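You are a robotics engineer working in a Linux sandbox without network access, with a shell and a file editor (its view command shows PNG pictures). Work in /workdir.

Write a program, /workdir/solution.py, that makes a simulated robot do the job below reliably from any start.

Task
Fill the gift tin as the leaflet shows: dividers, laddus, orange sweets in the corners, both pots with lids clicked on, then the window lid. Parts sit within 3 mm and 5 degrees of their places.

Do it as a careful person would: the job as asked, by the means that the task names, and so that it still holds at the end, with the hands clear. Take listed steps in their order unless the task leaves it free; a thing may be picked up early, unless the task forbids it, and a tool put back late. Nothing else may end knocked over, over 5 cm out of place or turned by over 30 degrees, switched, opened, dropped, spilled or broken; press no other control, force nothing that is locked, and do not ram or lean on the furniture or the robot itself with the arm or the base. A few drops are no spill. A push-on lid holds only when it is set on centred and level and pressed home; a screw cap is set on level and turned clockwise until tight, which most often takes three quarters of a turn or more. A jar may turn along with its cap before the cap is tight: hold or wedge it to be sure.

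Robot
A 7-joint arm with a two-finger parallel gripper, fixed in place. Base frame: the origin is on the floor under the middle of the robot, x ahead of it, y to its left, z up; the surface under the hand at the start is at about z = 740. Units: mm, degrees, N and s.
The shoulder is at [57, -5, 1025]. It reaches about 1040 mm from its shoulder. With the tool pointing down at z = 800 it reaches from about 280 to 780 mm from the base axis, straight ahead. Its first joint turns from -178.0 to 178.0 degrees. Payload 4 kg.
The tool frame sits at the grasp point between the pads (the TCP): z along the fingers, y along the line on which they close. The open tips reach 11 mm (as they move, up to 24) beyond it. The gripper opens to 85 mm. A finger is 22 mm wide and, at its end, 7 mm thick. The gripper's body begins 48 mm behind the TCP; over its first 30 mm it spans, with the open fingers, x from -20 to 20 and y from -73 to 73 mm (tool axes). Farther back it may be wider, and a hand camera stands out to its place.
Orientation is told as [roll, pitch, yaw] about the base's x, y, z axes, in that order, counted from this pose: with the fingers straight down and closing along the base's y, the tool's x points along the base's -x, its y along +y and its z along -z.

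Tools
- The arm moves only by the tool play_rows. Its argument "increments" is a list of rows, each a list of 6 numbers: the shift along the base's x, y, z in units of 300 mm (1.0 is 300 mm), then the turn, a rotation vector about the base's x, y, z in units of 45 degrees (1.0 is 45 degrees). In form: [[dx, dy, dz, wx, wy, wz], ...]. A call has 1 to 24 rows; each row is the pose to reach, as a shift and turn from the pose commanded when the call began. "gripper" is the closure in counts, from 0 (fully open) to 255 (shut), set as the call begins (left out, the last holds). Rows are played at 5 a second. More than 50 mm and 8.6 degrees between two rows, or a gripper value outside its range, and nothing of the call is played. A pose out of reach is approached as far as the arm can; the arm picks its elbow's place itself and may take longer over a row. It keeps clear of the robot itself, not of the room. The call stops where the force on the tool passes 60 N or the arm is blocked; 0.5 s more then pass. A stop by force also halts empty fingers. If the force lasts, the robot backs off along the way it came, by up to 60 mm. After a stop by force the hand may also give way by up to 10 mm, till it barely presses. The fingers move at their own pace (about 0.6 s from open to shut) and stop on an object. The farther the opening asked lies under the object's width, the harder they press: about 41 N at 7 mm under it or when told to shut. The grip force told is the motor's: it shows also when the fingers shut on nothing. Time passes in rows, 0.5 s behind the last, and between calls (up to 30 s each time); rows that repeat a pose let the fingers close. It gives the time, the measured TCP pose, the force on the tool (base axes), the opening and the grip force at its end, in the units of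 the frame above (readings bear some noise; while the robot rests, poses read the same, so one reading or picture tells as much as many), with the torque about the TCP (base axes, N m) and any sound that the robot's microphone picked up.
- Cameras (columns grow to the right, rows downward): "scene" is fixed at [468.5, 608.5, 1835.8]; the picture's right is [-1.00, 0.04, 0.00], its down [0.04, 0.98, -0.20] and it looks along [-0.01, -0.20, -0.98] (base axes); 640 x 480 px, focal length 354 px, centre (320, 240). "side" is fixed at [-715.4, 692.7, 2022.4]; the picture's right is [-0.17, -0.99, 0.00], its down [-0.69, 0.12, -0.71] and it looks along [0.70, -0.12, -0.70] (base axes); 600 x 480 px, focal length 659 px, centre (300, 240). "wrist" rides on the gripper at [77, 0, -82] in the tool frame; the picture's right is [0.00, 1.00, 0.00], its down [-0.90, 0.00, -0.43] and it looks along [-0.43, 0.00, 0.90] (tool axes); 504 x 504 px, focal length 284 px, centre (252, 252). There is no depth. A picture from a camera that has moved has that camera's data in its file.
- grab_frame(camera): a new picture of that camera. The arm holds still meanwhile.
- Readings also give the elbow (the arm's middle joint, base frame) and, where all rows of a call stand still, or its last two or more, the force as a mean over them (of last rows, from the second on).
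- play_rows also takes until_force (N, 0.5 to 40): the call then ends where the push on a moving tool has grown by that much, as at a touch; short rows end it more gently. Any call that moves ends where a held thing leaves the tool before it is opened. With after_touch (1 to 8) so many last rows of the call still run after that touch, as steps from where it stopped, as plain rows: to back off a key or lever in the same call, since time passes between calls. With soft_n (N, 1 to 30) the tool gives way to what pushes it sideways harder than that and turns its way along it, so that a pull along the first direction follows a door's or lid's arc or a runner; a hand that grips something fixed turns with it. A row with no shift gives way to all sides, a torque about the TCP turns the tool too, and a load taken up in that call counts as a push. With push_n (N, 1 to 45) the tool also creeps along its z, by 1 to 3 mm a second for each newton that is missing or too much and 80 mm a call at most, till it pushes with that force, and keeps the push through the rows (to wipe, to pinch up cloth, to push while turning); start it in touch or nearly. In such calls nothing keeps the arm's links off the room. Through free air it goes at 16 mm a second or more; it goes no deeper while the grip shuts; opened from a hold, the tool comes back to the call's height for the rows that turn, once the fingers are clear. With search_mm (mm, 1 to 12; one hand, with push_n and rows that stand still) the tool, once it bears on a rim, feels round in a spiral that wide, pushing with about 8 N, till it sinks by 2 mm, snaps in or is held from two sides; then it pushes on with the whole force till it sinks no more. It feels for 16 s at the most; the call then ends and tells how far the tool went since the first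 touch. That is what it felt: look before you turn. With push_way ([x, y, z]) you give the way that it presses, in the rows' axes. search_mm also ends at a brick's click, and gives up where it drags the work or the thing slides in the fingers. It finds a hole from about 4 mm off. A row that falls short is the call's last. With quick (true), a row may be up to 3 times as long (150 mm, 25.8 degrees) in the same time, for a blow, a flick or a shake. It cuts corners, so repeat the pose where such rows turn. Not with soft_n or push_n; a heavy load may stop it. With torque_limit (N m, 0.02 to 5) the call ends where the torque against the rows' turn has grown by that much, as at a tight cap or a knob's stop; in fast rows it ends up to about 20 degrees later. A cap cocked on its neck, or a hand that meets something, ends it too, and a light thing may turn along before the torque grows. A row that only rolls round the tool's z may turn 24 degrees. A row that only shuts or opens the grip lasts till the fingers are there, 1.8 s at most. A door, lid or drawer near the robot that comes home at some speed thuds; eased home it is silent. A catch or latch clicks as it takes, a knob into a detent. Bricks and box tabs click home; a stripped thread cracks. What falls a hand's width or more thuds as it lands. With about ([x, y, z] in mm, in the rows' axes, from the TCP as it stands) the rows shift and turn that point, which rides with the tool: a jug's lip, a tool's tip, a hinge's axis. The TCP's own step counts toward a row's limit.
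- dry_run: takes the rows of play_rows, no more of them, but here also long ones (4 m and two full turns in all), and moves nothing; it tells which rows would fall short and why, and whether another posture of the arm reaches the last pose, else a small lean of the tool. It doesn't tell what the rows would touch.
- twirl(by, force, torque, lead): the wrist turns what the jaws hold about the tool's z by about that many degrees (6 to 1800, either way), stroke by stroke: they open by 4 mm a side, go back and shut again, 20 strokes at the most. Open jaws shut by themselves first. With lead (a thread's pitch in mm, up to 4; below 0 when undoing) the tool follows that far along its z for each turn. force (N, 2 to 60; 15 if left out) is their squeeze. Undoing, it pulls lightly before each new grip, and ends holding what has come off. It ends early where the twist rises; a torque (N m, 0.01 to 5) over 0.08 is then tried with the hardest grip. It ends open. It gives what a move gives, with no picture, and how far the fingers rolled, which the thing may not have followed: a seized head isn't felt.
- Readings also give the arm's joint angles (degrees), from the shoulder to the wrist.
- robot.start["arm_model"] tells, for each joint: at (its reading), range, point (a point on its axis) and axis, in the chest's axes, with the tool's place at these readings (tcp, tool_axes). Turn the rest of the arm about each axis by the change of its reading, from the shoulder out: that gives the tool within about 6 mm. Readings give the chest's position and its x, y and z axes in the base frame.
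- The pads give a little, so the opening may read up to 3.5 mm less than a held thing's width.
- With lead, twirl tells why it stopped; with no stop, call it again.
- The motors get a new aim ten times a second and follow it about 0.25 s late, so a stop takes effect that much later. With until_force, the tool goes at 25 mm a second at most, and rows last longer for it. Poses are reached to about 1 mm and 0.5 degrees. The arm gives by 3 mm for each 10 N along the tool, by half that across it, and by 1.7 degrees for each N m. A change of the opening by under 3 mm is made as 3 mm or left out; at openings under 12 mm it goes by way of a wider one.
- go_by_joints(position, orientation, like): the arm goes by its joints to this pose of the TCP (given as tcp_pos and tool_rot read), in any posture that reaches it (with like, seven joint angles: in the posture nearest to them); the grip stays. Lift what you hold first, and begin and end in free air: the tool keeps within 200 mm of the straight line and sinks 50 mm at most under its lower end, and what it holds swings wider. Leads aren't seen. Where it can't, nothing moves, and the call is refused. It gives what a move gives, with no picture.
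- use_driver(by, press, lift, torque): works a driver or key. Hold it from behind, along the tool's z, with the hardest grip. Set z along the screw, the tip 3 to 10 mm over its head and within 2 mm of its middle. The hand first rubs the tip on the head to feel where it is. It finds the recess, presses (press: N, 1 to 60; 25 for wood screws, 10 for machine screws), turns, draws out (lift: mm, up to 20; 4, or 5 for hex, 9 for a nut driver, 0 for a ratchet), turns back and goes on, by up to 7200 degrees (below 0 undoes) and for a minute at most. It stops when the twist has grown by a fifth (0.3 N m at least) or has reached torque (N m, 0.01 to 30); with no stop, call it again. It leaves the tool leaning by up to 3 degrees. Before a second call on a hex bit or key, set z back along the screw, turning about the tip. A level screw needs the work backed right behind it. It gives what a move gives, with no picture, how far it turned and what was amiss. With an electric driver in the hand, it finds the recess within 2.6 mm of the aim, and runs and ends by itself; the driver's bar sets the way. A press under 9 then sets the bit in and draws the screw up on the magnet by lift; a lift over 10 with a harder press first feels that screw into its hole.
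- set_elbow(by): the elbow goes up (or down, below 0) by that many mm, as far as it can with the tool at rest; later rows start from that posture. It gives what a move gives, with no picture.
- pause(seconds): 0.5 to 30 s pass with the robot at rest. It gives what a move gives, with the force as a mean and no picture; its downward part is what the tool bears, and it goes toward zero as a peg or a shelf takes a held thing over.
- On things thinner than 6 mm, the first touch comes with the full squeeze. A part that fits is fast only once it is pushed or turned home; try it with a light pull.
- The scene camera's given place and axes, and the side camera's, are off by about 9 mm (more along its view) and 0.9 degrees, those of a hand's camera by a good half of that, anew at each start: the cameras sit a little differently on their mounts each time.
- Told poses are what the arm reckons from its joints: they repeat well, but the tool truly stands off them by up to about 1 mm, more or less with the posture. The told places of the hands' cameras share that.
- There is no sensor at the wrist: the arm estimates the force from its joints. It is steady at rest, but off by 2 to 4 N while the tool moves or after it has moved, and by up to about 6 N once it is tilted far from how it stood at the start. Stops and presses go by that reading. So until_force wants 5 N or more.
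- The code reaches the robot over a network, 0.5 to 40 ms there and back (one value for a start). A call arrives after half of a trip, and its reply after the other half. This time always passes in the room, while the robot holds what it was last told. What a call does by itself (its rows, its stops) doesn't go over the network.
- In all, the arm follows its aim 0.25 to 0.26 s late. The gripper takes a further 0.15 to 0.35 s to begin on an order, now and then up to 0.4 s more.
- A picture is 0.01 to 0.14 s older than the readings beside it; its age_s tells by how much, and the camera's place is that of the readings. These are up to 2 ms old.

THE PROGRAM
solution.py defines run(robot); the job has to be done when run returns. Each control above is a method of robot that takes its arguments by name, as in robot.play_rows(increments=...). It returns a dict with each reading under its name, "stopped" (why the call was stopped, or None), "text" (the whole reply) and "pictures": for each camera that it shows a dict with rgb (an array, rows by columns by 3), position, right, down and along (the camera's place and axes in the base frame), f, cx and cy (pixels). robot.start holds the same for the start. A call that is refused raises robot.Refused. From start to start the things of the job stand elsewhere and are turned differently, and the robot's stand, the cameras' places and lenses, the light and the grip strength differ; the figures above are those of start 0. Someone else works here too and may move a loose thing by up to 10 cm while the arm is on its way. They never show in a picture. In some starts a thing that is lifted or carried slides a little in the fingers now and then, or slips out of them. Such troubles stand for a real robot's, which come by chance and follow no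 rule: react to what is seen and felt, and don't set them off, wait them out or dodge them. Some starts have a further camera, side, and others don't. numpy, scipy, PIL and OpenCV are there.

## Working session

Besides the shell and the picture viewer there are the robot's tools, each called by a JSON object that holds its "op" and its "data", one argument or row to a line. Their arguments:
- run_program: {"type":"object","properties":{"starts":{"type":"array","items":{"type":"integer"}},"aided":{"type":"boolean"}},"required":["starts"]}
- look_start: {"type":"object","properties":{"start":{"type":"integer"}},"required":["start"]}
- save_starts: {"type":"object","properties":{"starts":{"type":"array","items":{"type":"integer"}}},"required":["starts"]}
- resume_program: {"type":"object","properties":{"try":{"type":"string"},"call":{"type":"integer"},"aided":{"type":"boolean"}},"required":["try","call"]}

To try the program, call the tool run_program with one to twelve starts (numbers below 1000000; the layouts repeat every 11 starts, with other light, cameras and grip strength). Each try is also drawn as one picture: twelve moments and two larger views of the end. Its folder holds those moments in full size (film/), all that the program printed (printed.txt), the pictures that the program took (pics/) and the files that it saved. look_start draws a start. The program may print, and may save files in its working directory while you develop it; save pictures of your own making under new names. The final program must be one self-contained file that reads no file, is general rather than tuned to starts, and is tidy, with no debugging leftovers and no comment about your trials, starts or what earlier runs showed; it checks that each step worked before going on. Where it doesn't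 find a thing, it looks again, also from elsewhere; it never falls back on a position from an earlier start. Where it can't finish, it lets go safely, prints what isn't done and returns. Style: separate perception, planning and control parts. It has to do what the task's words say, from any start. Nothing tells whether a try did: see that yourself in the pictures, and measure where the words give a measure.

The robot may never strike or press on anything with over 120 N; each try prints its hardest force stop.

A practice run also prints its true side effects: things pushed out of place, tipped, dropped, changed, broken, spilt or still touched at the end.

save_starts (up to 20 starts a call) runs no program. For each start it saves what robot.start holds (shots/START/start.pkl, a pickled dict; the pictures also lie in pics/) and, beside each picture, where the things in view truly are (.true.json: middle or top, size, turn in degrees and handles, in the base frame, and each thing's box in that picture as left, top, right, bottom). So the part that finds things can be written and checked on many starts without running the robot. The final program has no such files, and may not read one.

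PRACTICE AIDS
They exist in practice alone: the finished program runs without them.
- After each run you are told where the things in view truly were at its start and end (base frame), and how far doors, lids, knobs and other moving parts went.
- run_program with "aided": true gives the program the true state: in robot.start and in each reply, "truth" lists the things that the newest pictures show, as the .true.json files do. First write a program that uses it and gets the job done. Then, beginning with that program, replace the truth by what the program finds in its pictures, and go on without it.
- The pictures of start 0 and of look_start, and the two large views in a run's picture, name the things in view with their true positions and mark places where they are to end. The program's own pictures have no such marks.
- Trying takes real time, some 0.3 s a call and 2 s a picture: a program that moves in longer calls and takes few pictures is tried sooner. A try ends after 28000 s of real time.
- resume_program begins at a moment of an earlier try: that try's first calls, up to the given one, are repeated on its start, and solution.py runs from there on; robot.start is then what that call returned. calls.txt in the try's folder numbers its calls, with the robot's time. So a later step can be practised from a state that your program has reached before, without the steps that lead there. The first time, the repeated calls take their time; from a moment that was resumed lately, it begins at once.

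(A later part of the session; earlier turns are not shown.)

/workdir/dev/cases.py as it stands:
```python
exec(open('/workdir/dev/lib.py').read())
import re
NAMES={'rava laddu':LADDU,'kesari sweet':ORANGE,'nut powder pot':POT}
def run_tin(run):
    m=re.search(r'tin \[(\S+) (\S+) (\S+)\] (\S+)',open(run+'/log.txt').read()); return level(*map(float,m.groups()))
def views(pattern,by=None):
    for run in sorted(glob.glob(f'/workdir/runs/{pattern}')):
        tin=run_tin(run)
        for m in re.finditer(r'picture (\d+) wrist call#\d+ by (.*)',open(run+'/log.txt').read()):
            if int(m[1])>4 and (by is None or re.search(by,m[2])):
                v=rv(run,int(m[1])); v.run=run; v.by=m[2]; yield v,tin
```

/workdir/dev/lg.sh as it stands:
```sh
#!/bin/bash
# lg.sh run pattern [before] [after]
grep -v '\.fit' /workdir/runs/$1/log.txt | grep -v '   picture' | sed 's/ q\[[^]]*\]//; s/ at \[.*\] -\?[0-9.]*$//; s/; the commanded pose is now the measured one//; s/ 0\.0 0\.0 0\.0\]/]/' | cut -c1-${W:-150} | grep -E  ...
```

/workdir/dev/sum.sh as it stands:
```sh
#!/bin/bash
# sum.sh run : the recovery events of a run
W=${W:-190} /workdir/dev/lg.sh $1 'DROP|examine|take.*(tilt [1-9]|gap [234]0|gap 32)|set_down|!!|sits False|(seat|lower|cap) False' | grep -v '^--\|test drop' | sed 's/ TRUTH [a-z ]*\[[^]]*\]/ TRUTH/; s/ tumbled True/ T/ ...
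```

```bash
cd /workdir; cat src/24_measuring* src/25_strays*; cat dev/debug.py dev/s3.py dev/go.py dev/resume.py
```

```text
# ----------------------------------------------------------------------------------------------
# Perception: measuring. A spread tells how far a pose may be off, along and about its own axes.
# ----------------------------------------------------------------------------------------------

FIXED = 0.01


def sightings_of(outline, views, rough, inside=None):
    return [Sighting(view, outline, lambda x, near=inverse(view.camera) @ rough: near @ nudge(x), view.clear, inside)
            for view in views]


def refine(outline, views, rough, spread, reaches=(6, 3, 2), search=None, inside=None):
    """The pose near a rough one that the pictures show, and the fit that backs it."""
    sightings = sightings_of(outline, views, rough, inside)
    x = np.zeros(6) if search is None else search_edges(sightings[-1], np.zeros(6), search)
    fit = fit_edges(sightings, x, np.array(spread, float), reaches)
    return rough @ nudge(fit.x), fit


def gripper_sighting(view):
    return Sighting(view, gripper_outline, lambda x: inverse(CAMERA_MOUNT @ nudge(x[:6])))


def mount_from_gripper(view):
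    """How the hand camera sits off its mount, from a picture of the open gripper."""
    sighting = gripper_sighting(view)
    x = search_edges(sighting, np.zeros(6), [span(16, 2), span(16, 2), span(18, 3), [0], [0], [0]])
    return fit_edges([sighting], x, np.array([20, 20, 20, 0.5, 0.5, 0.5]))


def mount_and_tin(views, mount_error, tin):
    """The camera's error and the tin's pose, fitted together to pictures from several sides."""
    def tin_at(x):
        return tin @ level(*x[6:])

    def tin_in_camera(view, x):
        return inverse(view.tool @ CAMERA_MOUNT @ nudge(x[:6])) @ tin_at(x)

    sightings = [gripper_sighting(view) for view in views]
    sightings += [Sighting(view, tin_outline, partial(tin_in_camera, view), view.clear) for view in views]
    fit = fit_edges(sightings, np.r_[mount_error, np.zeros(4)], np.array([3, 3, 3, 1, 1, 1, 5, 5, 5, 3]), (5, 3, 2))
    return fit.x[:6], tin_at(fit.x), fit


def colour_share(view, colour, points):
    """The share of these points, of those in plain sight, that has this colour."""
    pixels = view.project(points)
    pixels = pixels[view.shows(pixels, view.clear)]
    return float(view.sample(view.mask(colour), pixels[None]).mean()) if len(pixels) else 0.0


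SWATCHES = {
    LONG_DIVIDER: np.linspace((-90, 0, DIVIDER_HEIGHT), (90, 0, DIVIDER_HEIGHT), 40),
    SHORT_DIVIDER: np.linspace((-70, 0, DIVIDER_HEIGHT), (70, 0, DIVIDER_HEIGHT), 40),
    POT: circle(9, 30), POT_LID: circle(14, 8.6), LADDU: circle(15, 29), ORANGE: circle(15, 30),
    WINDOW_LID: rectangle((99, 73), LID_HEIGHT, 0 * UP)[:, :3],
}


def standing(kind, rise=FIXED):
    """The spread of an upright part whose height may be off by rise."""
    return 5 + rise, 5 + rise, rise, FIXED, FIXED, FIXED if kind.is_round else 2


# How a part may be off in its place: a divider's ends are guided, but it may not be quite down.
SEATED = {WINDOW_LID: (5, 5, 5, 2, 2, 2), **dict.fromkeys(DIVIDERS, (1, FIXED, 6, FIXED, 3, FIXED)),
          **dict.fromkeys(ROUND_KINDS, standing(POT))}


def confirm(kind, view, rough, spread=None, reaches=(7, 3, 2), least=0.45):
    """The pose of a part that shows near a rough pose, or None."""
    found, best = None, 0.8
    for inside in (None, kind.colour) if kind in SWEETS else (None,):
        pose, fit = refine(kind.outline, [view], rough, spread or standing(kind), reaches, inside=inside)
        coloured = colour_share(view, kind.colour, apply(pose, SWATCHES[kind]))
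        if fit.hits >= 18 and fit.share > least and coloured > 0.15 and fit.share + coloured > best:
            found, best = pose, fit.share + coloured
    return found


def along_sight(view, kind, pose, foot):
    """The pose, moved along the line of sight till its foot is at that height."""
    middle = view.project(raised(pose, kind.shows_at)[None, :3, 3])
    return level(*view.on_plane(middle, foot + kind.shows_at)[0, :2], foot, yaw_of(pose))


def find_round(kind, view, middle, reach, table, tin):
    """Poses of the round parts of a kind that stand within reach of a place."""
    poses = []
    for rough in spot(kind, view, middle, reach, table + TRAY_FLOOR):
        pose = confirm(kind, view, rough, standing(kind, 15), (9, 5, 3, 2))
        if pose is None:
            continue
        if lies_in(tin, pose):
            foot = tin[2, 3] + TIN_FLOOR
        elif colour_share(view, "table", apply(pose, circle(36, 0))) > 0.3:
            foot = table
        else:
            foot = table + TRAY_FLOOR
        if abs(pose[2, 3] - foot) < 12:
            poses.append(confirm(kind, view, along_sight(view, kind, pose, foot), reaches=(3, 2), least=0.6))
    return [pose for pose in poses if pose is not None]


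def find_box(kind, view, middle, reach, table):
    """The pose of the tin, the rack or the window lid within reach of a place, or None."""
    for rough in spot(kind, view, middle, reach, table, 0.35)[:2]:
        pose, fit = refine(kind.outline, [view], rough, (9, 9, FIXED, FIXED, FIXED, 3), (8, 4, 2),
                           [span(6, 1.5), span(6, 1.5), [0], [0], [0], span(3, 1)])
        if fit.hits > 40 and fit.share > 0.6:
            return pose
    return None


def find_dividers(view, rack):
    """The kinds and poses of the dividers that stand in the rack."""
    found = []
    for slot in (rack @ level(0, y, RACK_FLOOR) for y in RACK_SLOTS):
        shares = [colour_share(view, kind.colour, apply(slot, SWATCHES[kind])) for kind in DIVIDERS]
        if max(shares) > 0.25:
            found.append((DIVIDERS[int(np.argmax(shares))], slot))
    return found


def row_direction(poses):
    """The direction of the long rows of things that stand in a grid."""
    places = np.array([pose[0, 3] + 1j * pose[1, 3] for pose in poses])
    steps = (places[:, None] - places).ravel()
    steps = steps[(np.abs(steps) > 45) & (np.abs(steps) < 80)]
    angle = np.angle(np.sum(steps ** 4)) / 4
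    laid = places * np.exp(-1j * angle)
    return np.degrees(angle) + (0 if laid.real.std() > laid.imag.std() else 90)


class Eyes:
    """The cameras, with their colour balance and the hand camera's true place."""

    def __init__(self, robot, arm):
        self.robot, self.arm = robot, arm
        self.mount_error = np.zeros(6)
        self.gains = {}
        self.fixed_cameras = [name for name in ("scene", "side") if name in robot.start["pictures"]]

    def _grab(self, name):
        picture = self.robot.grab_frame(camera=name)["pictures"][name]
        gains = colour_gains(picture["rgb"])
        self.gains[name] = self.gains.get(name, np.ones(3)) if gains is None else gains
        return picture

    def fixed(self, name="scene"):
        picture = self._grab(name)
        axes = np.c_[picture["right"], picture["down"], picture["along"]]
        return View(picture, frame(picture["position"], axes), self.gains[name])

    def wrist(self):
        self.arm.rest()
        picture = self._grab("wrist")
        return View(picture, self.arm.pose @ self.mount, self.gains["wrist"], self.arm.pose, self.arm.gap)

    @property
    def mount(self):
        return CAMERA_MOUNT @ nudge(self.mount_error)
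# ----------------------------------------------------------------------------------------------
# Perception: parts that have fallen and may lie any way round. Their coloured surfaces are laid
# over several pictures, in many poses, and the pose that covers its colours best is kept.
# ----------------------------------------------------------------------------------------------

@dataclass
class Skin:
    """Patches of one colour on a part: their middles, and their normals scaled by their areas."""

    colour: str
    points: np.ndarray
    normals: np.ndarray
    reward: float = 1.0  # less for a colour that other things have too


def round_skin(colour, profile, reward=1.0, step=4.0):
    """A surface of revolution; its list of (radius, height) runs from the bottom up."""
    points, normals = [], []
    for start, end in itertools.pairwise(np.array(profile, float)):
        rings = int(np.linalg.norm(end - start) / step) + 1
        wider, higher = (end - start) / rings
        for radius, height in start + np.outer(np.arange(rings) + 0.5, (wider, higher)):
            count = int(2 * np.pi * radius / step) + 3
            points.append(circle(radius, height, count))
            normals.append(circle(higher, -wider, count) * 2 * np.pi * radius / count)
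    return Skin(colour, np.vstack(points), np.vstack(normals), reward)


def box_skin(colour, half, height, steps, hole=(0, 0)):
    """The faces of a box, less a hole that runs through its top and bottom."""
    size = np.array([2 * half[0], 2 * half[1], height])
    counts = np.ceil(size / steps)
    ticks = [((np.arange(n) + 0.5) / n - 0.5) * length for n, length in zip(counts, size)]
    points, normals = [], []
    for axis, sign in itertools.product(range(3), (1, -1)):
        face = box_corners(*[[sign * size[i] / 2] if i == axis else ticks[i] for i in range(3)])
        face = face[np.any(np.abs(face[:, :2]) >= hole, axis=1)]
        points.append(face + UP * height / 2)
        normals.append(np.tile(sign * np.eye(3)[axis] * np.prod(np.delete(size / counts, axis)), (len(face), 1)))
    return Skin(colour, np.vstack(points), np.vstack(normals))


CUP = [(0, 0), (14, 0), (18.8, 12.6)]
SKINS = {
    LONG_DIVIDER: [box_skin("grey", LONG_DIVIDER.half, DIVIDER_HEIGHT, (9, 1.5, 3))],
    SHORT_DIVIDER: [box_skin("green", SHORT_DIVIDER.half, DIVIDER_HEIGHT, (7, 1.5, 3))],
    POT: [round_skin("powder", [(16.5, 31), (0, 31)]), round_skin("grey", [(0, 0), (20, 0), (20, 23), (18, 32)], 0.5)],
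    POT_LID: [round_skin("green", [(0, 0), (20.8, 0), (20.8, 8.6), (0, 8.6)], step=3)],
    LADDU: [round_skin("cream", [(17.4, 12.6), (18.3, 18.4), (17.2, 24.7), (14, 30.2), (9.2, 34.2)]),
            round_skin("cocoa", CUP, 0.6), round_skin("warm", [(9.2, 34.2), (5, 37), (0, 38)])],
    ORANGE: [round_skin("orange", [(18, 12.6), (18, 28.1), (13, 33)]),
             round_skin("grey", CUP, 0.6), round_skin("warm", [(13, 33), (0, 35)])],
    WINDOW_LID: [box_skin("red", LID_HALF, LID_HEIGHT, (12, 12, 9), WINDOW_HALF)],
}
BODIES = {
    **{kind: box_corners(*np.outer(kind.half, (-1, 1)), (0, DIVIDER_HEIGHT)) for kind in DIVIDERS},
    POT: lathe([(20, 0), (20, 23), (18.3, 32)])[::2],
    POT_LID: POT_LID_BODY[::2],
    LADDU: lathe([(14, 0), (18.8, 12.6), (18.3, 18.4), (17.2, 24.7), (14, 30.2), (9.2, 34.2), (4, 37)])[::2],
    ORANGE: lathe([(14, 0), (18.8, 12.6), (18, 28.1), (13, 33)])[::2],
    WINDOW_LID: box_corners(*np.outer(LID_HALF, (-1, 1)), (0, LID_HEIGHT)),
}
EDGE_STEP = 0.25
NOTCHES = {LONG_DIVIDER: box_corners((-CELL_PITCH, 0, CELL_PITCH), [0], (13, 15, 17)),
           SHORT_DIVIDER: box_corners((-CELL_PITCH / 2, CELL_PITCH / 2), [0], (3, 5, 7))}


def middle_of(kind, pose):
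    return apply(pose, UP * (LID_HEIGHT if kind is WINDOW_LID else kind.height) / 2)


def hull_of(kind):
    return np.vstack([skin.points for skin in SKINS[kind]])


def colour_signs(view, kind, known):
    """For each colour of a kind: above 0 where the view has it, -1 where not, 0 on known things that have it."""
    signs = {}
    for skin in SKINS[kind]:
        solids = [apply(pose, own.points) for other, pose in known for own in SKINS[other] if own.colour == skin.colour]
        explained = cv2.dilate(view.cover(solids), np.ones((5, 5), np.uint8))
        signs[skin.colour] = ((1 + skin.reward) * view.mask(skin.colour) - 1) * view.clear * (1 - explained)
    return signs


def spot_strays(kind, view, middle, reach, table, known):
    """Rough poses, the best first, at which the view has colours of this kind that nothing known explains."""
    masks = {colour: np.float32(signs > 0) for colour, signs in list(colour_signs(view, kind, known).items())[:2]}
    if kind in DIVIDERS:
        length = kind.half[0]
        patterns = [[(colour, 1, box(length - 5, 5)), (colour, -1, between(box(length, 14), box(length, 24)))]
                    for colour in masks]
    else:
        patterns = [round_pattern(colour, 12, 24) for colour in masks] if kind.is_round else [PATTERNS[kind][:3]]
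    return [pose for pattern in patterns
            for pose in spot(kind, view, middle, reach, table, 0.4 if kind.is_round else 0.2, pattern, masks)[:3]]


def edge_field(view, signs):
    """The edges by the right colours, as (cos, sin) of twice their direction; sharp ones have length 1."""
    coloured = cv2.dilate(np.uint8(np.max(list(signs.values()), axis=0) > 0), np.ones((7, 7), np.uint8))
    smooth = cv2.GaussianBlur(np.sqrt(view.rgb), (0, 0), 0.8)
    x, y = (cv2.Sobel(smooth, -1, *order, scale=1 / 8) for order in ((1, 0), (0, 1)))
    weight = view.clear * coloured / ((x * x + y * y).sum(2) + EDGE_STEP ** 2)
    return np.dstack([(x * x - y * y).sum(2) * weight, 2 * (x * y).sum(2) * weight])


def in_camera(kind, view, points, rotations, middles):
    """A part's points as a camera has them, for each of many poses."""
    to_camera = inverse(view.camera)
    turned = np.float32(np.swapaxes(to_camera[:3, :3] @ rotations, 1, 2))
    return np.float32(points - middle_of(kind, np.eye(4))) @ turned + np.float32(apply(to_camera, middles))[:, None], turned


def cover_scores(kind, view, signs, rotations, middles):
    """For each pose, the part's area in sight that has the right colour, less the area that hasn't."""
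    scores = 0
    for skin in SKINS[kind]:
        points, turned = in_camera(kind, view, skin.points, rotations, middles)
        toward = -np.einsum("gni,gni->gn", np.float32(skin.normals) @ turned, points)
        areas = np.maximum(toward, 0) / np.maximum(np.sqrt(np.einsum("gni,gni->gn", points, points)), 1)
        scores = scores + (areas * view.sample(signs[skin.colour], view.pixels(points))).sum(1)
    return scores / sum(np.linalg.norm(skin.normals, axis=1).sum() / 4 for skin in SKINS[kind])


def outline_scores(kind, view, field, rotations, middles):
    """For each pose, the share of the part's outline that runs along edges of the picture."""
    pixels = np.float32(view.pixels(in_camera(kind, view, BODIES[kind], rotations, middles)[0]))
    ways, steps = (20, 2) if kind.is_round else (10, 14)
    outermost = np.argmax(np.float32(circle(1, 0, ways)[:, :2]) @ np.swapaxes(pixels, 1, 2), axis=2)
    corners = np.take_along_axis(pixels, outermost[..., None], axis=1)
    sides = np.roll(corners, -1, axis=1) - corners
    along = corners[:, :, None] + sides[:, :, None] * np.float32((np.arange(steps) + 0.5) / steps)[:, None]
    found = view.sample(field, along.reshape(len(pixels), -1, 2)).reshape(along.shape).mean(2)
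    x, y = sides[..., 0], sides[..., 1]
    lengths = np.hypot(x, y) + 1e-3
    return (((y * y - x * x) * found[..., 0] - 2 * x * y * found[..., 1]) / lengths).sum(1) / lengths.sum(1)


def score_of(scores, kind, views, pictures, pose):
    """One of the two scores above for a single pose, as a mean over the views."""
    return np.mean([scores(kind, view, own, pose[None, :3, :3], middle_of(kind, pose)[None])
                    for view, own in zip(views, pictures)])


def fit_skin(kind, views, signs, fields, rough, chance, count=1200, keep=60):
    """A pose near a rough one in which a part of this kind covers its colours and edges well."""
    spread = (8, 8, 12, 90, 90, 0) if kind.is_round else (14, 7, 12, 90, 6, 4) if kind in DIVIDERS else (8, 8, 12, 5, 5, 3)
    axes, best = turn("z", bearing_of(rough[:3, 0])), np.zeros((1, 6))
    for narrowing in np.minimum(0.76 ** np.arange(-1, 15), 1):
        parent, one, other = best[chance.integers(len(best), size=(3, count))]
        guesses = parent + chance.random((count, 1)) * (one - other) + chance.normal(size=(count, 6)) * spread * narrowing
        guesses = np.vstack([best, guesses])
        rotations = axes @ turn("xyz", guesses[:, 3:])
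        middles = middle_of(kind, rough) + guesses[:, :3] @ axes.T
        scores, blur = 0, partial(cv2.GaussianBlur, ksize=(0, 0), sigmaX=0.7 + 3 * narrowing)
        growth = np.ones((1 + 2 * int(4.5 * narrowing),) * 2, np.uint8)
        for view, own, field in zip(views, signs, fields):
            lenient = {colour: blur(cv2.dilate(sign, growth)) for colour, sign in own.items()}
            scores = (scores + cover_scores(kind, view, lenient, rotations, middles)
                      + outline_scores(kind, view, blur(field), rotations, middles))
        order = np.argsort(-scores)
        best = guesses[order[:keep]]
    return frame(middles[order[0]], rotations[order[0]]) @ frame(-middle_of(kind, np.eye(4)))


def turned_over(kind, pose):
    return pose @ frame(UP * kind.height, turn("x", 180))


def mouth_score(view, lid):
    """Above 0 if a pot lid's open side shows where this pose has it, below 0 if its top shows there."""
    turned_to_eye = unit(lid[:3, 3] - view.camera[:3, 3]) @ lid[:3, 2]
    _, fit = refine(lambda eye: ring(18.3, 0, DARKER), [view], lid, (0.7, 0.7) + (FIXED,) * 4, (2, 2))
    return max(turned_to_eye - 0.25, 0) * (fit.share - 0.6)


def lid_way_up(views, pose, expected):
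    return max(pose, turned_over(POT_LID, pose),
               key=lambda lid: sum(mouth_score(view, lid) for view in views) + 0.12 * lid[:3, 2] @ expected[:3, 2])


def divider_way_up(kind, views, pose):
    """Tells the two long edges of a divider apart by its notches."""
    guesses = [way @ level(along, 0, 0) for way in (pose, turned_over(kind, pose)) for along in span(4, 0.5)]
    colour = SKINS[kind][0].colour
    return min(guesses, key=lambda guess: sum(colour_share(view, colour, apply(guess, NOTCHES[kind])) for view in views)
               + 0.02 * np.linalg.norm(middle_of(kind, guess) - middle_of(kind, pose)))


def measure_stray(kind, views, rough, known, table):
    """The pose of a part near a rough one, exactly level if it stands upright; None if it doesn't show."""
    signs = [colour_signs(view, kind, known) for view in views]
    fields = [edge_field(view, own) for view, own in zip(views, signs)]
    cover_of = partial(score_of, cover_scores, kind, views)
    outline_of = partial(score_of, outline_scores, kind, views, fields)
    pose = max((fit_skin(kind, views, signs, fields, rough, np.random.default_rng(seed)) for seed in range(2)),
               key=lambda guess: cover_of(signs, guess) + outline_of(guess))
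    cover, in_sight = cover_of(signs, pose), cover_of([dict.fromkeys(signs[0], view.clear) for view in views], pose)
    if cover <= 0.2 * in_sight or outline_of(pose) < 0.62:
        return None
    if kind in DIVIDERS + (POT_LID,) and pose[2, 2] < 0:
        pose = turned_over(kind, pose)
    upright = level(*middle_of(kind, pose) - middle_of(kind, np.eye(4)), bearing_of(pose[:3, 0]))
    upright, fit = refine(kind.outline, views, upright, standing(kind, 3), (7, 3, 2))
    as_good = kind.is_round and upright[2, 3] < table + 12 and cover_of(signs, upright) > 0.87 * cover
    if fit.share > 0.55 and (tilt_of(pose) < 16 or as_good):
        pose = level(*upright[:3, 3], yaw_of(upright))
    if kind is POT_LID:
        return lid_way_up(views, pose, rough)
    return divider_way_up(kind, views, pose) if kind in DIVIDERS and tilt_of(pose) > 45 else pose
# ---- practice-only tracing ----
import pickle as _pk, os as _os, time as _time, builtins as _bi
np.set_printoptions(precision=2, suppress=True, linewidth=200)
_TRUTH = [None]; _N = [0]; _CALLS = [0]; _LAST = [None]
_LOG = open('log.txt', 'w')
def log(*a): _bi.print(*a, file=_LOG, flush=True)
def print(*a):
    if a[0][:3] in ('Giv', 'The'): _bi.print(f'#{_CALLS[0]} v{_N[0]}', *[str(x)[:110] for x in a])
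    log(f'!! #{_CALLS[0]} v{_N[0]}', *a)
def _f(v, d=1): return '[' + ' '.join(f'{x + 0:.{d}f}' for x in np.round(v, d)) + ']'
_play0 = Arm._play
def _play(self, poses, **o):
    _play0(self, poses, **o)
    extra = [l for l in _LAST[0]['text'].split('\n') if l.split(':')[0] not in ('time','tcp_pos','tool_rot','contact_force','torque','finger_gap','gripper_force','joint angles','elbow','chest position','chest axes','mean force',"joints allow a turn about the tool's z of")]
    log(f'   #{_CALLS[0]} n={len(poses)}', *[f'{k[:5]}={v}' for k, v in o.items() if k != 'push_way'], f'z={self.pose[2,3]:.1f} e' + _f(offset(poses[-1], self.pose)), 'F' + _f(self.force, 0), f'gap {self.gap}/{self.asked_gap:.0f} g{_LAST[0]["gripper_force"]:.0f}', 'q' + _f(self.joints, 0), (self.stopped or '').replace('the force on the tool changed by as much as was asked', 'touch').split(';')[0], *[e for e in extra if e != self.stopped])
Arm._play = _play
class _Rob:
    def __init__(s, r): s.r = r; s.start = r.start; s.Refused = r.Refused
    def __getattr__(s, n):
        f = getattr(s.r, n)
        def g(**k):
            _CALLS[0] += 1; o = f(**k)
            if 'tcp_pos' in o: _LAST[0] = o
            if n == 'grab_frame': _TRUTH[0] = o.get('truth')
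            if n == 'pause' and 'heard' in o['text']: log('   pause', o['text'].split('heard')[1])
            return o
        return g
_wrist0, _fixed0 = Eyes.wrist, Eyes.fixed
def _keep(v, name):
    _N[0] += 1; v.n = _N[0]; log(f'   picture {v.n} {name} call#{_CALLS[0]} by', *[f.name for f in __import__('traceback').extract_stack()[-5:-2]])
    _pk.dump(dict(rgb=np.uint8(np.clip(v.rgb, 0, 255)), f=v.focal, cx=v.centre[0]+.5, cy=v.centre[1]+.5, camera=v.camera, tool=v.tool, gap=v.gap, truth=_TRUTH[0]), open(f'v{v.n:03d}.pkl', 'wb'))
    return v
Eyes.wrist = lambda s: _keep(_wrist0(s), 'wrist')
Eyes.fixed = lambda s, name='scene': _keep(_fixed0(s, name), name)
_refine0 = refine
_OVER = {}; _QUIET = [0]; _FIT = [None]
def refine(outline, views, rough, spread, *a, **k):
    pose, fit = _refine0(outline, views, rough, spread, *a, **k)
    kind = next((q for q in (TIN, RACK, *PLACES) if q.outline is outline), None); name = kind.name if kind else 'rim'
    v = views[-1]
    col = colour_share(v, kind.colour, apply(pose, SWATCHES[kind])) if kind in SWATCHES else 0
    log(f'   {"." if _QUIET[0] else ""}fit {name} v{v.n} x' + _f(fit.x), f'{fit.hits}/{fit.visible} c{col:.2f} at', _f(pose[:3, 3]), f'{yaw_of(pose):.1f}')
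    _OVER.setdefault(v.n, []).append((sightings_of(outline, [v], pose)[0].edges(np.zeros(6))[2], rough, pose, name, _QUIET[0], fit.hits, fit.visible, col))
    return pose, fit
_find_round0 = find_round
def find_round(*a):
    _QUIET[0] = 1
    try: return _find_round0(*a)
    finally: _QUIET[0] = 0
def _trace(cls, name, before=None, after=None):
    f0 = getattr(cls, name)
    def f(s, *a, **k):
        if before: before(s, *a)
        r = f0(s, *a, **k)
        if after: after(s, r, *a)
        return r
    setattr(cls, name, f)
_trace(Packer, 'fill_place', lambda s, k: log('=====', k.name, s.open_places(k)[0], f't={_LAST[0]["time"]:.0f}'))
_trace(Packer, 'take', lambda s, part, t: log(f'  take {part.kind.name} cost {t.cost:.1f} at', _f(middle_of(part.kind, part.pose)), f'tilt {tilt_of(part.pose):.0f} lean {lean_of(t.tool):.0f} roll {roll_of(t.tool):.0f} twist {s.bench.reach.twist(t.tool):.0f} rise {t.rise:.1f} gap {t.handling.approach:.0f} spin {t.spin} stretch {s.bench.reach.stretch(t.tool):.0f} in hand', _f(middle_of(part.kind, inverse(t.tool) @ part.pose))))
_trace(Packer, 'set_down', lambda s, rest: log('  set_down', _f(rest[:3, 3]), f'tilt {tilt_of(rest):.0f} lean {lean_of(s.goal_for(rest)):.0f} twist {s.bench.reach.twist(s.goal_for(rest)):.0f}'))
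_trace(Packer, 'rescue', lambda s, part, n: log('  rescue', part.kind.name, part.put_off))
_trace(Bench, 'search', lambda s, k, t: log('  search', k.name, _f(t[:3, 3], 0)))
_ms0 = measure_stray
def measure_stray(kind, views, rough, known, table):
    r = _ms0(kind, views, rough, known, table); r = None if r is None else (r, tilt_of(r) > .1); _pk.dump(dict(kind=kind.name, views=[v.n for v in views], rough=rough, known=[(k.name, p) for k, p in known], result=r), open(f'stray_{views[0].n:03d}.pk', 'wb'))
    if r is None: log(f'  examine {kind.name} v{views[0].n} at', _f(rough[:3, 3], 0), 'none'); return r
    m = middle_of(kind, r[0]); log(f'  examine {kind.name} v{views[0].n}', _f(m), f'tilt {tilt_of(r[0]):.0f} x {bearing_of(r[0][:3, 0]):.0f} up {bearing_of(r[0][:3, 2]):.0f} tumbled {r[1]} TRUTH', _truth_near(m))
    for v in views: _OVER.setdefault(v.n, []).append((v.project(apply(r[0], hull_of(kind)[::2])),))
    return r[0]
for _n in ('seat', 'lower', 'cap'):
    _trace(Packer, _n, None, lambda s, r, place, _n=_n: log(f'  {_n} {r}', _f(offset(s.goal_for(place), s.arm.pose))))
_trace(Bench, 'survey', None, lambda s, r: (log('mount', _f(s.eyes.mount_error, 2), 'tin', _f(s.tin[:3, 3]), f'{yaw_of(s.tin):.1f}'), [log('  part', p.kind.name, _f(p.pose[:3, 3]), f'{yaw_of(p.pose):.0f}') for p in s.parts]))
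_trace(Bench, 'forget', lambda s, p: log('  forget', p.kind.name, _f(p.pose[:3, 3])))
def _truth_near(p):
    ts = [t for t in (_TRUTH[0] or []) if 'centre' in t]
    if not ts: return ''
    t = min(ts, key=lambda t: np.linalg.norm(np.array(t['centre']) - p))
    return f"{t['name']} {t['centre']} d{_f(np.array(t['centre']) - p)} yaw {t.get('yaw')} tilt {t.get('tilt')}"
def _held_truth(s, view):
    e = view.tool @ s.held; log('   TRUTH held', _truth_near(apply(e, [0, 0, {WINDOW_LID: 27}.get(s.part.kind, s.part.kind.height / 2)])))
_trace(Packer, 'measure_held', _held_truth)
def _placed_truth(s, part, number, view, *tol):
    e = s.place_pose(part.kind, number); log('   TRUTH placed', _truth_near(apply(e, [0, 0, {WINDOW_LID: 27}.get(part.kind, part.kind.height / 2)])))
_trace(Packer, 'sits', _placed_truth, lambda s, r, part, number, *a: log(f'  sits {r} {part.kind.name} {number}', _f(offset(s.place_pose(part.kind, number), part.pose))))
_trace(Packer, 'centre', lambda s, part, place: log('  centre', part.kind.name))
def _save(s, k):
    b = s.bench; names = lambda k: k.name
    _pk.dump(dict(parts=[(p.kind.name, p.pose, p.place, p.clicked, p.tumbled, p.put_off) for p in b.parts], missed=b.missed_at, fixtures={k.name: v for k, v in b.fixtures.items()}, table=b.table, tray_yaw=b.tray_yaw, mount=b.eyes.mount_error, aim=b.arm.aim, gap=b.arm.asked_gap), open(f'state_{_CALLS[0]}.pk', 'wb'))
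_trace(Packer, 'fill_place', _save)
_run0 = run
def run(robot):
    try: _run0(_Rob(robot))
    finally: _pk.dump(_OVER, open('over.pk', 'wb'))
exec(open('/workdir/dev/cases.py').read())
import time
KN={k.name:k for k in (TIN,RACK,LEAFLET,*PLACES)}
def bench_of(path):
    st=pickle.load(open('/workdir/runs/'+path,'rb')); b=Bench.__new__(Bench)
    b.reach=Reach(pickle.load(open('/workdir/shots/0/start.pkl','rb'))); b.table=st['table']; b.fixtures={KN[k]:v for k,v in st['fixtures'].items()}
    b.parts=[Part(KN[p[0]],*p[1:]) for p in st['parts']]; b.arm=b.eyes=None; b.missed_at=[]; return b
def show(b,g):
    if g is None: print('None'); return
    print(f'cost {g.cost:.1f} lean {lean_of(g.tool):.0f} roll {roll_of(g.tool):.0f} twist {b.reach.twist(g.tool):.0f} rise {g.rise:.1f} gap {g.handling.approach} spin {g.spin} stretch {b.reach.stretch(g.tool):.0f}',g.tool[:3,3])
if __name__=='__main__' and len(sys.argv)>1:
  for run,path,kind,at in (('014_start22','013_start22/state_90.pk',SHORT_DIVIDER,(702,213)),('015_start24','013_start24/state_448.pk',ORANGE,(608,-127)),('016_start24','013_start24/state_468.pk',ORANGE,(579,-276))):
    b=bench_of(path); p=Packer(b); V=[rv('runs/'+run,n) for n in range(1,5)]
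    r=spot_strays(kind,V[0],np.array(at),180,b.table,b.known())[0]
    pose,tum=measure_stray(kind,V[1:],r,b.known()); part=Part(kind,pose,tumbled=tum); b.parts.append(part); print(run,middle_of(kind,pose),tum)
    t=time.time()
    if kind in DIVIDERS:
        show(b,p.plan(part,0,face_grips(kind,pose))); g=plan_lift(b.reach,edge_grips(kind,pose),p.around(pose,part)); show(b,g)
        g=g or edge_grips(kind,pose)[0]
        rest=p.corner_rest(part,0,g); print(rest); show(b,p.plan(part,0,face_grips(kind,rest)))
    else:
        around=[replace(o,half=(o.half[0]-4,)*2) if o.is_round else o for o in p.around(pose,part)]
        g=plan_lift(b.reach,round_grips(kind,pose),around); show(b,g); print(time.time()-t)
        R=table_rests(b.reach,kind,g,b.table); print(len(R),R[0][:3,3],tilt_of(R[0]),lean_of(g.tool_at(R[0])))
    print(time.time()-t)
# practice overlay: go on from the state named in dev/go.txt ("run/state_N.pk steps")
def run(robot):
    robot=_Rob(robot); path,steps=open('/workdir/dev/go.txt').read().split()
    b=_restore(robot,'/workdir/runs/'+path); p=Packer(b); left=[int(steps)]; f0=Packer.fill_place
    def f(s,k):
        left[0]-=1
        if left[0]<0: raise DeadEnd('end of test')
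        f0(s,k)
    Packer.fill_place=f
    try: p.pack(); print('The tin is filled')
    except DeadEnd as e: print(f'Giving up {e}')
    finally: _pk.dump(_OVER, open('over.pk', 'wb'))
# practice overlay: go on from a saved bench state (RESUME = path of a state file)
def _restore(robot, path):
    st = _pk.load(open(path, 'rb')); kinds = {k.name: k for k in (TIN, RACK, LEAFLET, *PLACES)}
    first = _pk.load(open('/workdir/shots/0/start.pkl', 'rb'))
    robot.start = {**first, **robot.start, 'pictures': {'scene': 0}, 'stopped': None}; _LAST[0] = robot.start
    b = Bench(robot); b.table, b.tray_yaw, b.eyes.mount_error = st['table'], st['tray_yaw'], st['mount']
    b.fixtures = {kinds[k]: v for k, v in st['fixtures'].items()}; b.arm.aim, b.arm.asked_gap = st['aim'], st['gap']
    b.parts = [Part(kinds[p[0]], *p[1:]) for p in st['parts']]; b.missed_at = st.get('missed', [])
    return b
```

```bash
cd /workdir; dev/sum.sh 025_start34 | head -40; echo ------; dev/sum.sh 025_start35 | tail -50
```

```text
DROP long [640 -290 835]
examine long v11 at [601 -275 740] none
DROP long [609 -167 823]
examine long v16 [609 -149 760] tilt 0 x 90 up 0 U TRUTH d[-0.3 -0.5 -0.1] tilt 0
examine long v19 [626 -293 742] tilt 88 x 1 up 91 T TRUTH d[-0.4 0.2 -1.8] tilt 90
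!! #78 v21 Long: there is no room to set it down.
!! #78 v21 Long: there is no room to set it down.
!! #78 v21 Long: there is no room to set it down.
!! #78 v21 Long: there is no room to set it down.
!! #78 v21 Long: there is no room to set it down.
!! #78 v21 Long: there is no room to set it down.
!! #78 v21 Long: there is no room to set it down.
!! #78 v21 Long: there is no room to set it down.
!! #78 v21 Long: there is no room to set it down.
!! #78 v21 Long: there is no room to set it down.
!! #78 v21 Long: there is no room to set it down.
!! #78 v21 Long: there is no room to set it down.
!! #78 v21 Long: there is no room to set it down.
!! #78 v21 Long: there is no room to set it down.
!! #78 v21 Long: there is no room to set it down.
!! #78 v21 Long: there is no room to set it down.
!! #78 v21 Giving up: a long keeps going wrong. Not done: long divider, short divider, pot, pot lid, laddu, orange, window lid
------
examine short v43 [580 -454 769] tilt 0 x -1 up -0 U TRUTH d[-0.7 -1.5 0.0] tilt 0
DROP short [570 -442 836]
examine short v51 [575 -441 761] tilt 0 x -1 up -0 U TRUTH d[-0.5 -1.6 0.5] tilt 0
DROP pot lid [767 -214 832]
examine pot lid v65 [770 -217 744] tilt 0 x 78 up 0 U TRUTH d[-109 16.6 15.5] tilt 0
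sits False pot lid 0 [2.5 -0.2 0.0]
DROP laddu [690 -143 844]
examine laddu v80 [690 -116 770] tilt 100 x 180 up 92 T TRUTH d[-0.3 -2.1 -2.2] tilt 95
take laddu cost 32.9 at [690 -116 770] tilt 100 lean -12 roll -0 twist 110 rise 8.4 gap 40
set_down [583 -670 744] tilt 20 lean 70 twist 0
examine laddu v84 [587 -679 760] tilt 0 x 46 up 0 U TRUTH d[-1.5 -0.5 -1.0] tilt 0
DROP laddu [658 -514 846]
examine laddu v89 [670 -500 759] tilt 0 x 78 up 0 U TRUTH d[-0.7 -1.2 -0.7] tilt 0
!! #558 v98 Laddu: the arm fell behind its way.
examine laddu v100 [576 158 763] tilt 0 x -102 up -0 U TRUTH d[-0.1 -1.1 -1.9] tilt 0
DROP laddu [591 36 843]
examine laddu v108 [576 49.5 763] tilt 0 x 78 up 0 U TRUTH d[-0.3 -1.5 -1.8] tilt 0
!! #626 v112 Laddu: the arm fell behind its way.
examine laddu v114 [576 49.0 763] tilt 0 x 78 up 0 U TRUTH d[-0.1 -1.0 -1.9] tilt 0
lower False [-10.8 42.3 50.2 -0.1 -0.1 -10.0]
lower False [-11.6 37.9 51.6 -0.1 -0.1 -10.0]
lower False [-13.6 32.9 52.3 -0.1 -0.1 -10.5]
!! #676 v120 Laddu: it won't go into its place.
examine laddu v122 [576 49.4 763] tilt 0 x 78 up 0 U TRUTH d[0.2 -1.4 -1.9] tilt 0
set_down [398 -433 740] tilt 0 lean -0 twist 0
examine laddu v127 [399 -434 760] tilt 0 x 16 up 0 U TRUTH d[-1.1 -0.9 -1.2] tilt 0
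DROP laddu [450 -397 843]
examine laddu v132 [453 -414 760] tilt 0 x 78 up 0 U TRUTH d[-1.2 -0.3 -1.2] tilt 0
!! #767 v139 Laddu: the arm fell behind its way.
examine laddu v141 [548 26.6 763] tilt 0 x 78 up 0 U TRUTH d[-0.1 -0.6 -1.7] tilt 0
DROP laddu [570 -11 843]
examine laddu v146 [570 -3.8 767] tilt 0 x 78 up 0 U TRUTH d[-0.2 -0.2 -1.4] tilt 16
!! #818 v150 Laddu: a move was refused (row 3 steps farther than a row can; nothing moved).
examine laddu v152 [570 -3.9 767] tilt 0 x 78 up 0 U TRUTH d[-0.5 -1.1 -1.3] tilt 16
set_down [398 -433 740] tilt 0 lean 0 twist -0
DROP laddu [570 -4 826]
examine laddu v157 at [698 92 740] none
examine laddu v160 [558 36.3 763] tilt 106 x 180 up 104 T TRUTH d[-0.5 -1.3 -1.8] tilt 102
take laddu cost 7.2 at [558 36.3 763] tilt 106 lean -24 roll -0 twist 95 rise 0.0 gap 52
!! #869 v163 Laddu: a move was refused (row 3 steps farther than a row can; nothing moved).
examine laddu v165 [558 36.3 763] tilt 105 x 0 up 104 T TRUTH d[-0.8 -1.3 -1.1] tilt 102
take laddu cost 7.4 at [558 36.3 763] tilt 105 lean -24 roll -0 twist 105 rise 0.0 gap 52
!! #888 v168 Laddu: a move was refused (row 3 steps farther than a row can; nothing moved).
examine laddu v170 [558 36.4 763] tilt 105 x -180 up 103 T TRUTH d[-0.6 -1.4 -1.3] tilt 102
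take laddu cost 8.5 at [558 36.4 763] tilt 105 lean -24 roll -0 twist 85 rise 0.0 gap 52
!! #907 v173 Laddu: the fingers met something on the way down.
examine laddu v175 [558 36.2 763] tilt 105 x 0 up 104 T TRUTH d[-0.3 -1.2 -1.9] tilt 102
take laddu cost 11.0 at [558 36.2 763] tilt 105 lean -24 roll -0 twist 115 rise 0.0 gap 52
!! #926 v178 Laddu: a move was refused (row 3 steps farther than a row can; nothing moved).
!! #927 v178 Giving up: a laddu keeps going wrong. Not done: laddu, orange, window lid
```

```bash
cd /workdir; grep -v '\.fit\|   fit\|picture' runs/025_start35/log.txt | grep -B14 -A4 '#558 v98' | cut -c1-260; echo ...; grep -v '\.fit\|   fit\|picture' runs/025_start35/log.txt | grep -B12 -A2 '#818 v150' | cut -c1-260;  echo ...; grep -v '\.fit\|   fit\|picture' runs/025_start35/log.txt | grep -B12 -A2 '#869 v163' | cut -c1-260
```

```text
  lower True [-0.2 0.1 2.1 -0.2 0.0 0.2]
   #546 n=3 z=794.3 e[-0.2 0.1 0.0 -0.1 0.0 0.1] F[1 1 2] gap 41.2/41 g0 q[-54 74 -76 76 -109 -81 161] 
   #547 n=3 z=826.7 e[0.2 0.3 0.4 -0.1 0.0 0.1] F[3 0 2] gap 41.2/41 g0 q[-54 71 -78 75 -111 -84 162] 
   #548 n=5 z=833.9 e[0.1 0.0 0.5 0.2 -0.1 0.0] F[0 -1 2] gap 84.8/85 g0 q[-65 63 -78 106 -99 -64 118] 
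   TRUTH placed rava laddu [584.0, -227.0, 768.0] d[-1.3 -1.1 -0.7] yaw -90.0 tilt 0
  sits True laddu 2 [-0.3 -0.1 0.0 0.0 0.0 0.0]
===== laddu 3 t=975
   #551 n=11 z=845.5 e[-0.7 0.4 -0.7 -0.4 -0.1 -0.3] F[0 0 2] gap 84.8/85 g0 q[-16 68 -78 82 -114 -83 136] 
  take laddu cost 1.8 at [575.6 158.0 763.1] tilt 0 lean -0 roll -0 twist 1 rise 0.0 gap 52 spin 0 stretch 544 in hand [0.0 0.0 23.1]
   #554 n=1 z=831.6 e[-0.2 -0.3 0.4 -0.1 0.4 -0.3] F[0 0 2] gap 52.1/52 g0 q[-16 69 -78 82 -113 -82 136] 
   #555 n=16 until=7 z=785.8 e[0.5 -0.3 -0.4 0.1 0.1 0.1] F[2 1 1] gap 52.1/52 g0 q[-16 73 -76 84 -109 -78 134] 
   #556 n=3 z=785.8 e[0.3 -0.1 -0.3 0.0 0.1 0.1] F[2 1 1] gap 36.3/28 g29 q[-16 73 -76 84 -109 -78 134] 
   #557 n=5 z=844.7 e[0.0 -0.2 0.9 0.1 0.0 0.1] F[0 0 0] gap 36.3/28 g29 q[-16 68 -78 82 -114 -82 137] 
   #558 n=24 z=843.0 e[-12.3 154.1 -0.8 0.1 0.0 -4.9] F[1 -1 1] gap 36.3/28 g30 q[-30 87 -108 60 -84 -107 175]  out of reach, approached as far as the arm can: row 16 (row 16: joint 7 at its end (1 is at the shoulder); short by 17.0 mm and 1.0 degrees)
!! #558 v98 Laddu: the arm fell behind its way.
   #559 n=19 z=830.3 e[0.5 -0.2 -0.5 0.4 0.1 0.0] F[1 -1 4] gap 36.3/28 g29 q[-17 81 -96 82 -98 -97 132] 
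   #560 n=18 until=6 z=785.8 e[0.7 -0.5 0.0 0.3 -0.2 -0.1] F[1 0 1] gap 36.3/28 g29 q[-17 85 -93 84 -95 -94 131] 
  forget laddu [576.4 157.6 740.1]
   #561 n=3 z=785.8 e[0.5 -0.7 0.0 -0.1 -0.1 -0.1] F[1 -1 1] gap 40.9/41 g0 q[-17 85 -93 84 -95 -94 131] 
...
   #803 n=3 z=838.7 e[0.4 -0.3 -0.1 -0.1 -0.4 0.3] F[0 -1 2] gap 84.8/85 g0 q[-56 76 -99 122 -90 -86 104] 
  examine laddu v146 [570.2 -3.8 767.4] tilt 0 x 78 up 0 tumbled False TRUTH rava laddu [570.0, -4.0, 766.0] d[-0.2 -0.2 -1.4] yaw -94.0 tilt 16
   #806 n=10 z=851.2 e[0.0 0.6 0.7 -0.2 0.1 0.2] F[-1 -1 0] gap 84.8/85 g0 q[-36 79 -97 88 -101 -98 175] 
  take laddu cost 3.8 at [570.3 -3.4 767.4] tilt 0 lean 0 roll -0 twist 49 rise 0.0 gap 52 spin 0 stretch 516 in hand [0.0 0.0 23.1]
   #809 n=1 z=835.5 e[0.3 0.2 0.0 -0.1 0.0 0.0] F[0 -1 2] gap 52.1/52 g0 q[-36 80 -96 89 -100 -97 174] 
   #810 n=15 until=7 z=790.0 e[-0.6 -0.1 -0.5 -0.1 0.0 0.0] F[1 2 2] gap 52.1/52 g0 q[-37 84 -94 91 -96 -94 174] 
   #811 n=3 z=790.3 e[0.6 -0.3 -0.1 -0.1 0.0 0.0] F[1 1 2] gap 36.3/28 g29 q[-36 84 -94 91 -96 -94 174] 
   #812 n=5 z=844.6 e[0.2 0.0 0.6 0.0 0.1 0.0] F[2 1 1] gap 36.3/28 g30 q[-36 79 -97 88 -100 -97 175] 
   #813 n=20 z=843.0 e[-61.1 260.6 10.4 0.0 0.1 -11.9] F[-1 1 2] gap 36.3/28 g30 q[-34 89 -110 87 -90 -110 175]  out of reach, approached as far as the arm can: row 2 (row 2: joint 7 at its end (1 is at the shoulder); short by 15.0 mm and 1.0 degrees)
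   #814 n=14 z=843.2 e[-61.1 260.6 10.6 0.1 0.1 -11.9] F[0 0 2] gap 36.3/28 g30 q[-34 90 -112 87 -88 -112 175]  out of reach, approached as far as the arm can: row 1 (row 1: joint 7 at its end (1 is at the shoulder); short by 18.0 mm and 1.0 degrees)
   TRUTH held rava laddu [576.0, -18.0, 819.0] d[0.2 -1.7 -1.5] yaw -95.0 tilt 16
   #817 n=24 z=842.9 e[-28.5 110.6 5.3 0.1 0.1 -5.4] F[1 1 1] gap 36.3/28 g29 q[-35 89 -110 88 -91 -110 176]  out of reach, approached as far as the arm can: row 2 (row 2: joint 7 at its end (1 is at the shoulder); short by 6.0 mm and 1.0 degrees)
!! #818 v150 Laddu: a move was refused (row 3 steps farther than a row can; nothing moved).
   #819 n=5 z=834.4 e[-0.2 -0.4 -0.9 -0.1 -0.3 0.0] F[3 1 1] gap 36.3/28 g30 q[-36 82 -99 89 -97 -99 174] 
   #820 n=18 until=6 z=790.4 e[0.3 0.7 0.1 0.0 -0.3 0.0] F[0 -1 2] gap 36.3/28 g29 q[-36 86 -96 91 -94 -96 173] 
...
   #852 n=3 z=839.9 e[-0.4 -0.2 1.1 0.3 -0.2 0.3] F[-1 1 2] gap 85.1/85 g0 q[-38 73 -88 97 -93 -77 122] 
  examine laddu v157 at [698 92 740] none
   #855 n=5 z=839.0 e[-0.1 0.2 0.2 0.0 -0.4 -0.1] F[-1 1 2] gap 85.1/85 g0 q[-35 68 -92 124 -93 -76 102] 
   #858 n=3 z=838.7 e[0.1 1.0 -0.1 0.0 0.2 0.0] F[0 3 0] gap 85.1/85 g0 q[-38 71 -89 109 -93 -77 113] 
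   #861 n=3 z=839.0 e[-0.1 0.5 0.2 0.0 0.1 0.2] F[0 0 2] gap 85.1/85 g0 q[-52 69 -92 124 -93 -76 103] 
  examine laddu v160 [558.5 36.3 763.8] tilt 106 x 180 up 104 tumbled True TRUTH rava laddu [558.0, 35.0, 762.0] d[-0.5 -1.3 -1.8] yaw 164.0 tilt 102
  rescue laddu 0
   #864 n=7 z=1038.8 e[0.7 -0.8 -1.3 -0.2 0.0 0.1] F[-1 1 0] gap 85.1/85 g0 q[-54 51 -113 102 -133 -100 120] 
  take laddu cost 7.2 at [558.5 36.3 763.8] tilt 106 lean -24 roll -0 twist 95 rise 0.0 gap 52 spin 0.0 stretch 505 in hand [0.0 0.0 17.6]
   #866 n=21 z=902.9 e[-59.2 -18.9 78.1 8.4 -1.5 -35.5] F[0 -1 2] gap 52.5/52 g0 q[-25 76 -102 91 -105 -117 175]  out of reach, approached as far as the arm can: row 11 (row 11: joint 6, 7 at its end (1 is at the shoulder); short by 5.0 mm and 2.0 degrees)
   #867 n=5 z=901.7 e[-58.7 -17.7 76.9 8.4 -1.3 -35.1] F[0 -1 0] gap 52.5/52 g0 q[-25 76 -102 91 -105 -117 176]  out of reach, approached as far as the arm can: row 1 (row 1: joint 6, 7 at its end (1 is at the shoulder); short by 19.0 mm and 7.0 degrees)
   #868 n=24 until=7 z=898.7 e[-31.3 -8.5 60.6 4.0 -1.0 -18.0] F[0 1 0] gap 52.5/52 g0 q[-25 76 -102 92 -105 -117 175]  out of reach, approached as far as the arm can: row 2 (row 2: joint 6, 7 at its end (1 is at the shoulder); short by 3.0 mm and 1.0 degrees)
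!! #869 v163 Laddu: a move was refused (row 3 steps farther than a row can; nothing moved).
  forget laddu [562.8 18.5 769.0]
   #870 n=3 z=898.7 e[0.0 -0.1 0.0 -0.1 -0.7 0.0] F[1 1 0] gap 52.5/52 g0 q[-25 76 -102 92 -105 -117 175] 
```

```bash
cd /workdir; dev/sum.sh 025_start37 | tail -42 | cut -c1-140
```

```text
DROP long [571 411 836]
examine long v11 [573 389 761] tilt 94 x 49 up -41 T TRUTH d[0.4 0.8 -1.4] tilt 90
!! #47 v13 Long: there is no room to take it.
examine long v18 [573 389 761] tilt 89 x 49 up -41 T TRUTH d[0.3 0.2 -1.0] tilt 90
take long cost 5.4 at [573 389 761] tilt 89 lean -0 roll 0 twist 12 rise 2.6 gap 32
set_down [481 435 774] tilt 90 lean 0 twist -45
DROP long [482 425 821]
examine long v22 [482 425 773] tilt 92 x 0 up -90 T TRUTH d[-0.2 -0.3 0.4] tilt 90
take long cost 23.9 at [482 425 773] tilt 92 lean -2 roll 62 twist -43 rise 0.1 gap 32
DROP short [410 553 835]
examine short v32 [413 556 759] tilt 0 x -135 up -0 U TRUTH d[0.0 0.7 0.8] tilt 0
DROP pot lid [468 502 829]
examine pot lid v52 [467 502 782] tilt 0 x 0 up 0 U TRUTH d[18.5 -17.4 -22.1] tilt 0
sits False pot lid 1 [-1.5 -1.0 0.0]
DROP laddu [143 664 844]
examine laddu v67 [144 655 763] tilt 0 x -43 up -0 U TRUTH d[-0.5 0.5 -1.4] tilt 0
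DROP laddu [361 608 844]
examine laddu v75 [193 599 763] tilt 0 x 137 up 0 U TRUTH d[0.4 0.5 -1.4] tilt 0
!! #453 v81 Laddu: it isn't where it was seen.
examine laddu v83 [334 616 758] tilt 109 x 0 up 132 T TRUTH d[0.1 -0.1 -0.7] tilt 102
take laddu cost 15.2 at [334 616 758] tilt 109 lean -24 roll -0 twist 83 rise 0.0 gap 52
set_down [830 280 744] tilt 23 lean 70 twist 0
DROP laddu [535 547 834]
examine laddu v88 [596 673 759] tilt 90 x 180 up 144 T TRUTH d[0.5 0.5 -1.0] tilt 86
!! #487 v90 Laddu: there is no room to take it.
set_down [248 386 740] tilt 0 lean -0 twist -0
examine laddu v92 [249 387 759] tilt 0 x 121 up 0 U TRUTH d[-0.1 0.4 -0.9] tilt 0
examine laddu v99 [596 673 759] tilt 89 x 137 up 145 T TRUTH d[0.4 0.4 -1.5] tilt 86
!! #536 v101 Laddu: there is no room to take it.
examine laddu v103 [596 673 759] tilt 89 x 137 up 145 T TRUTH d[0.6 0.6 -1.7] tilt 86
!! #548 v105 Laddu: there is no room to take it.
examine laddu v107 [596 673 759] tilt 90 x 0 up 145 T TRUTH d[0.3 0.3 -1.3] tilt 86
!! #560 v109 Laddu: there is no room to take it.
examine laddu v111 [596 673 759] tilt 91 x 0 up 145 T TRUTH d[0.1 0.6 -1.6] tilt 86
!! #572 v113 Laddu: there is no room to take it.
examine laddu v115 [596 673 759] tilt 90 x -180 up 146 T TRUTH d[0.4 0.6 -1.0] tilt 86
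!! #584 v117 Laddu: there is no room to take it.
!! #584 v117 Giving up: a laddu keeps going wrong. Not done: laddu, orange, window lid
```

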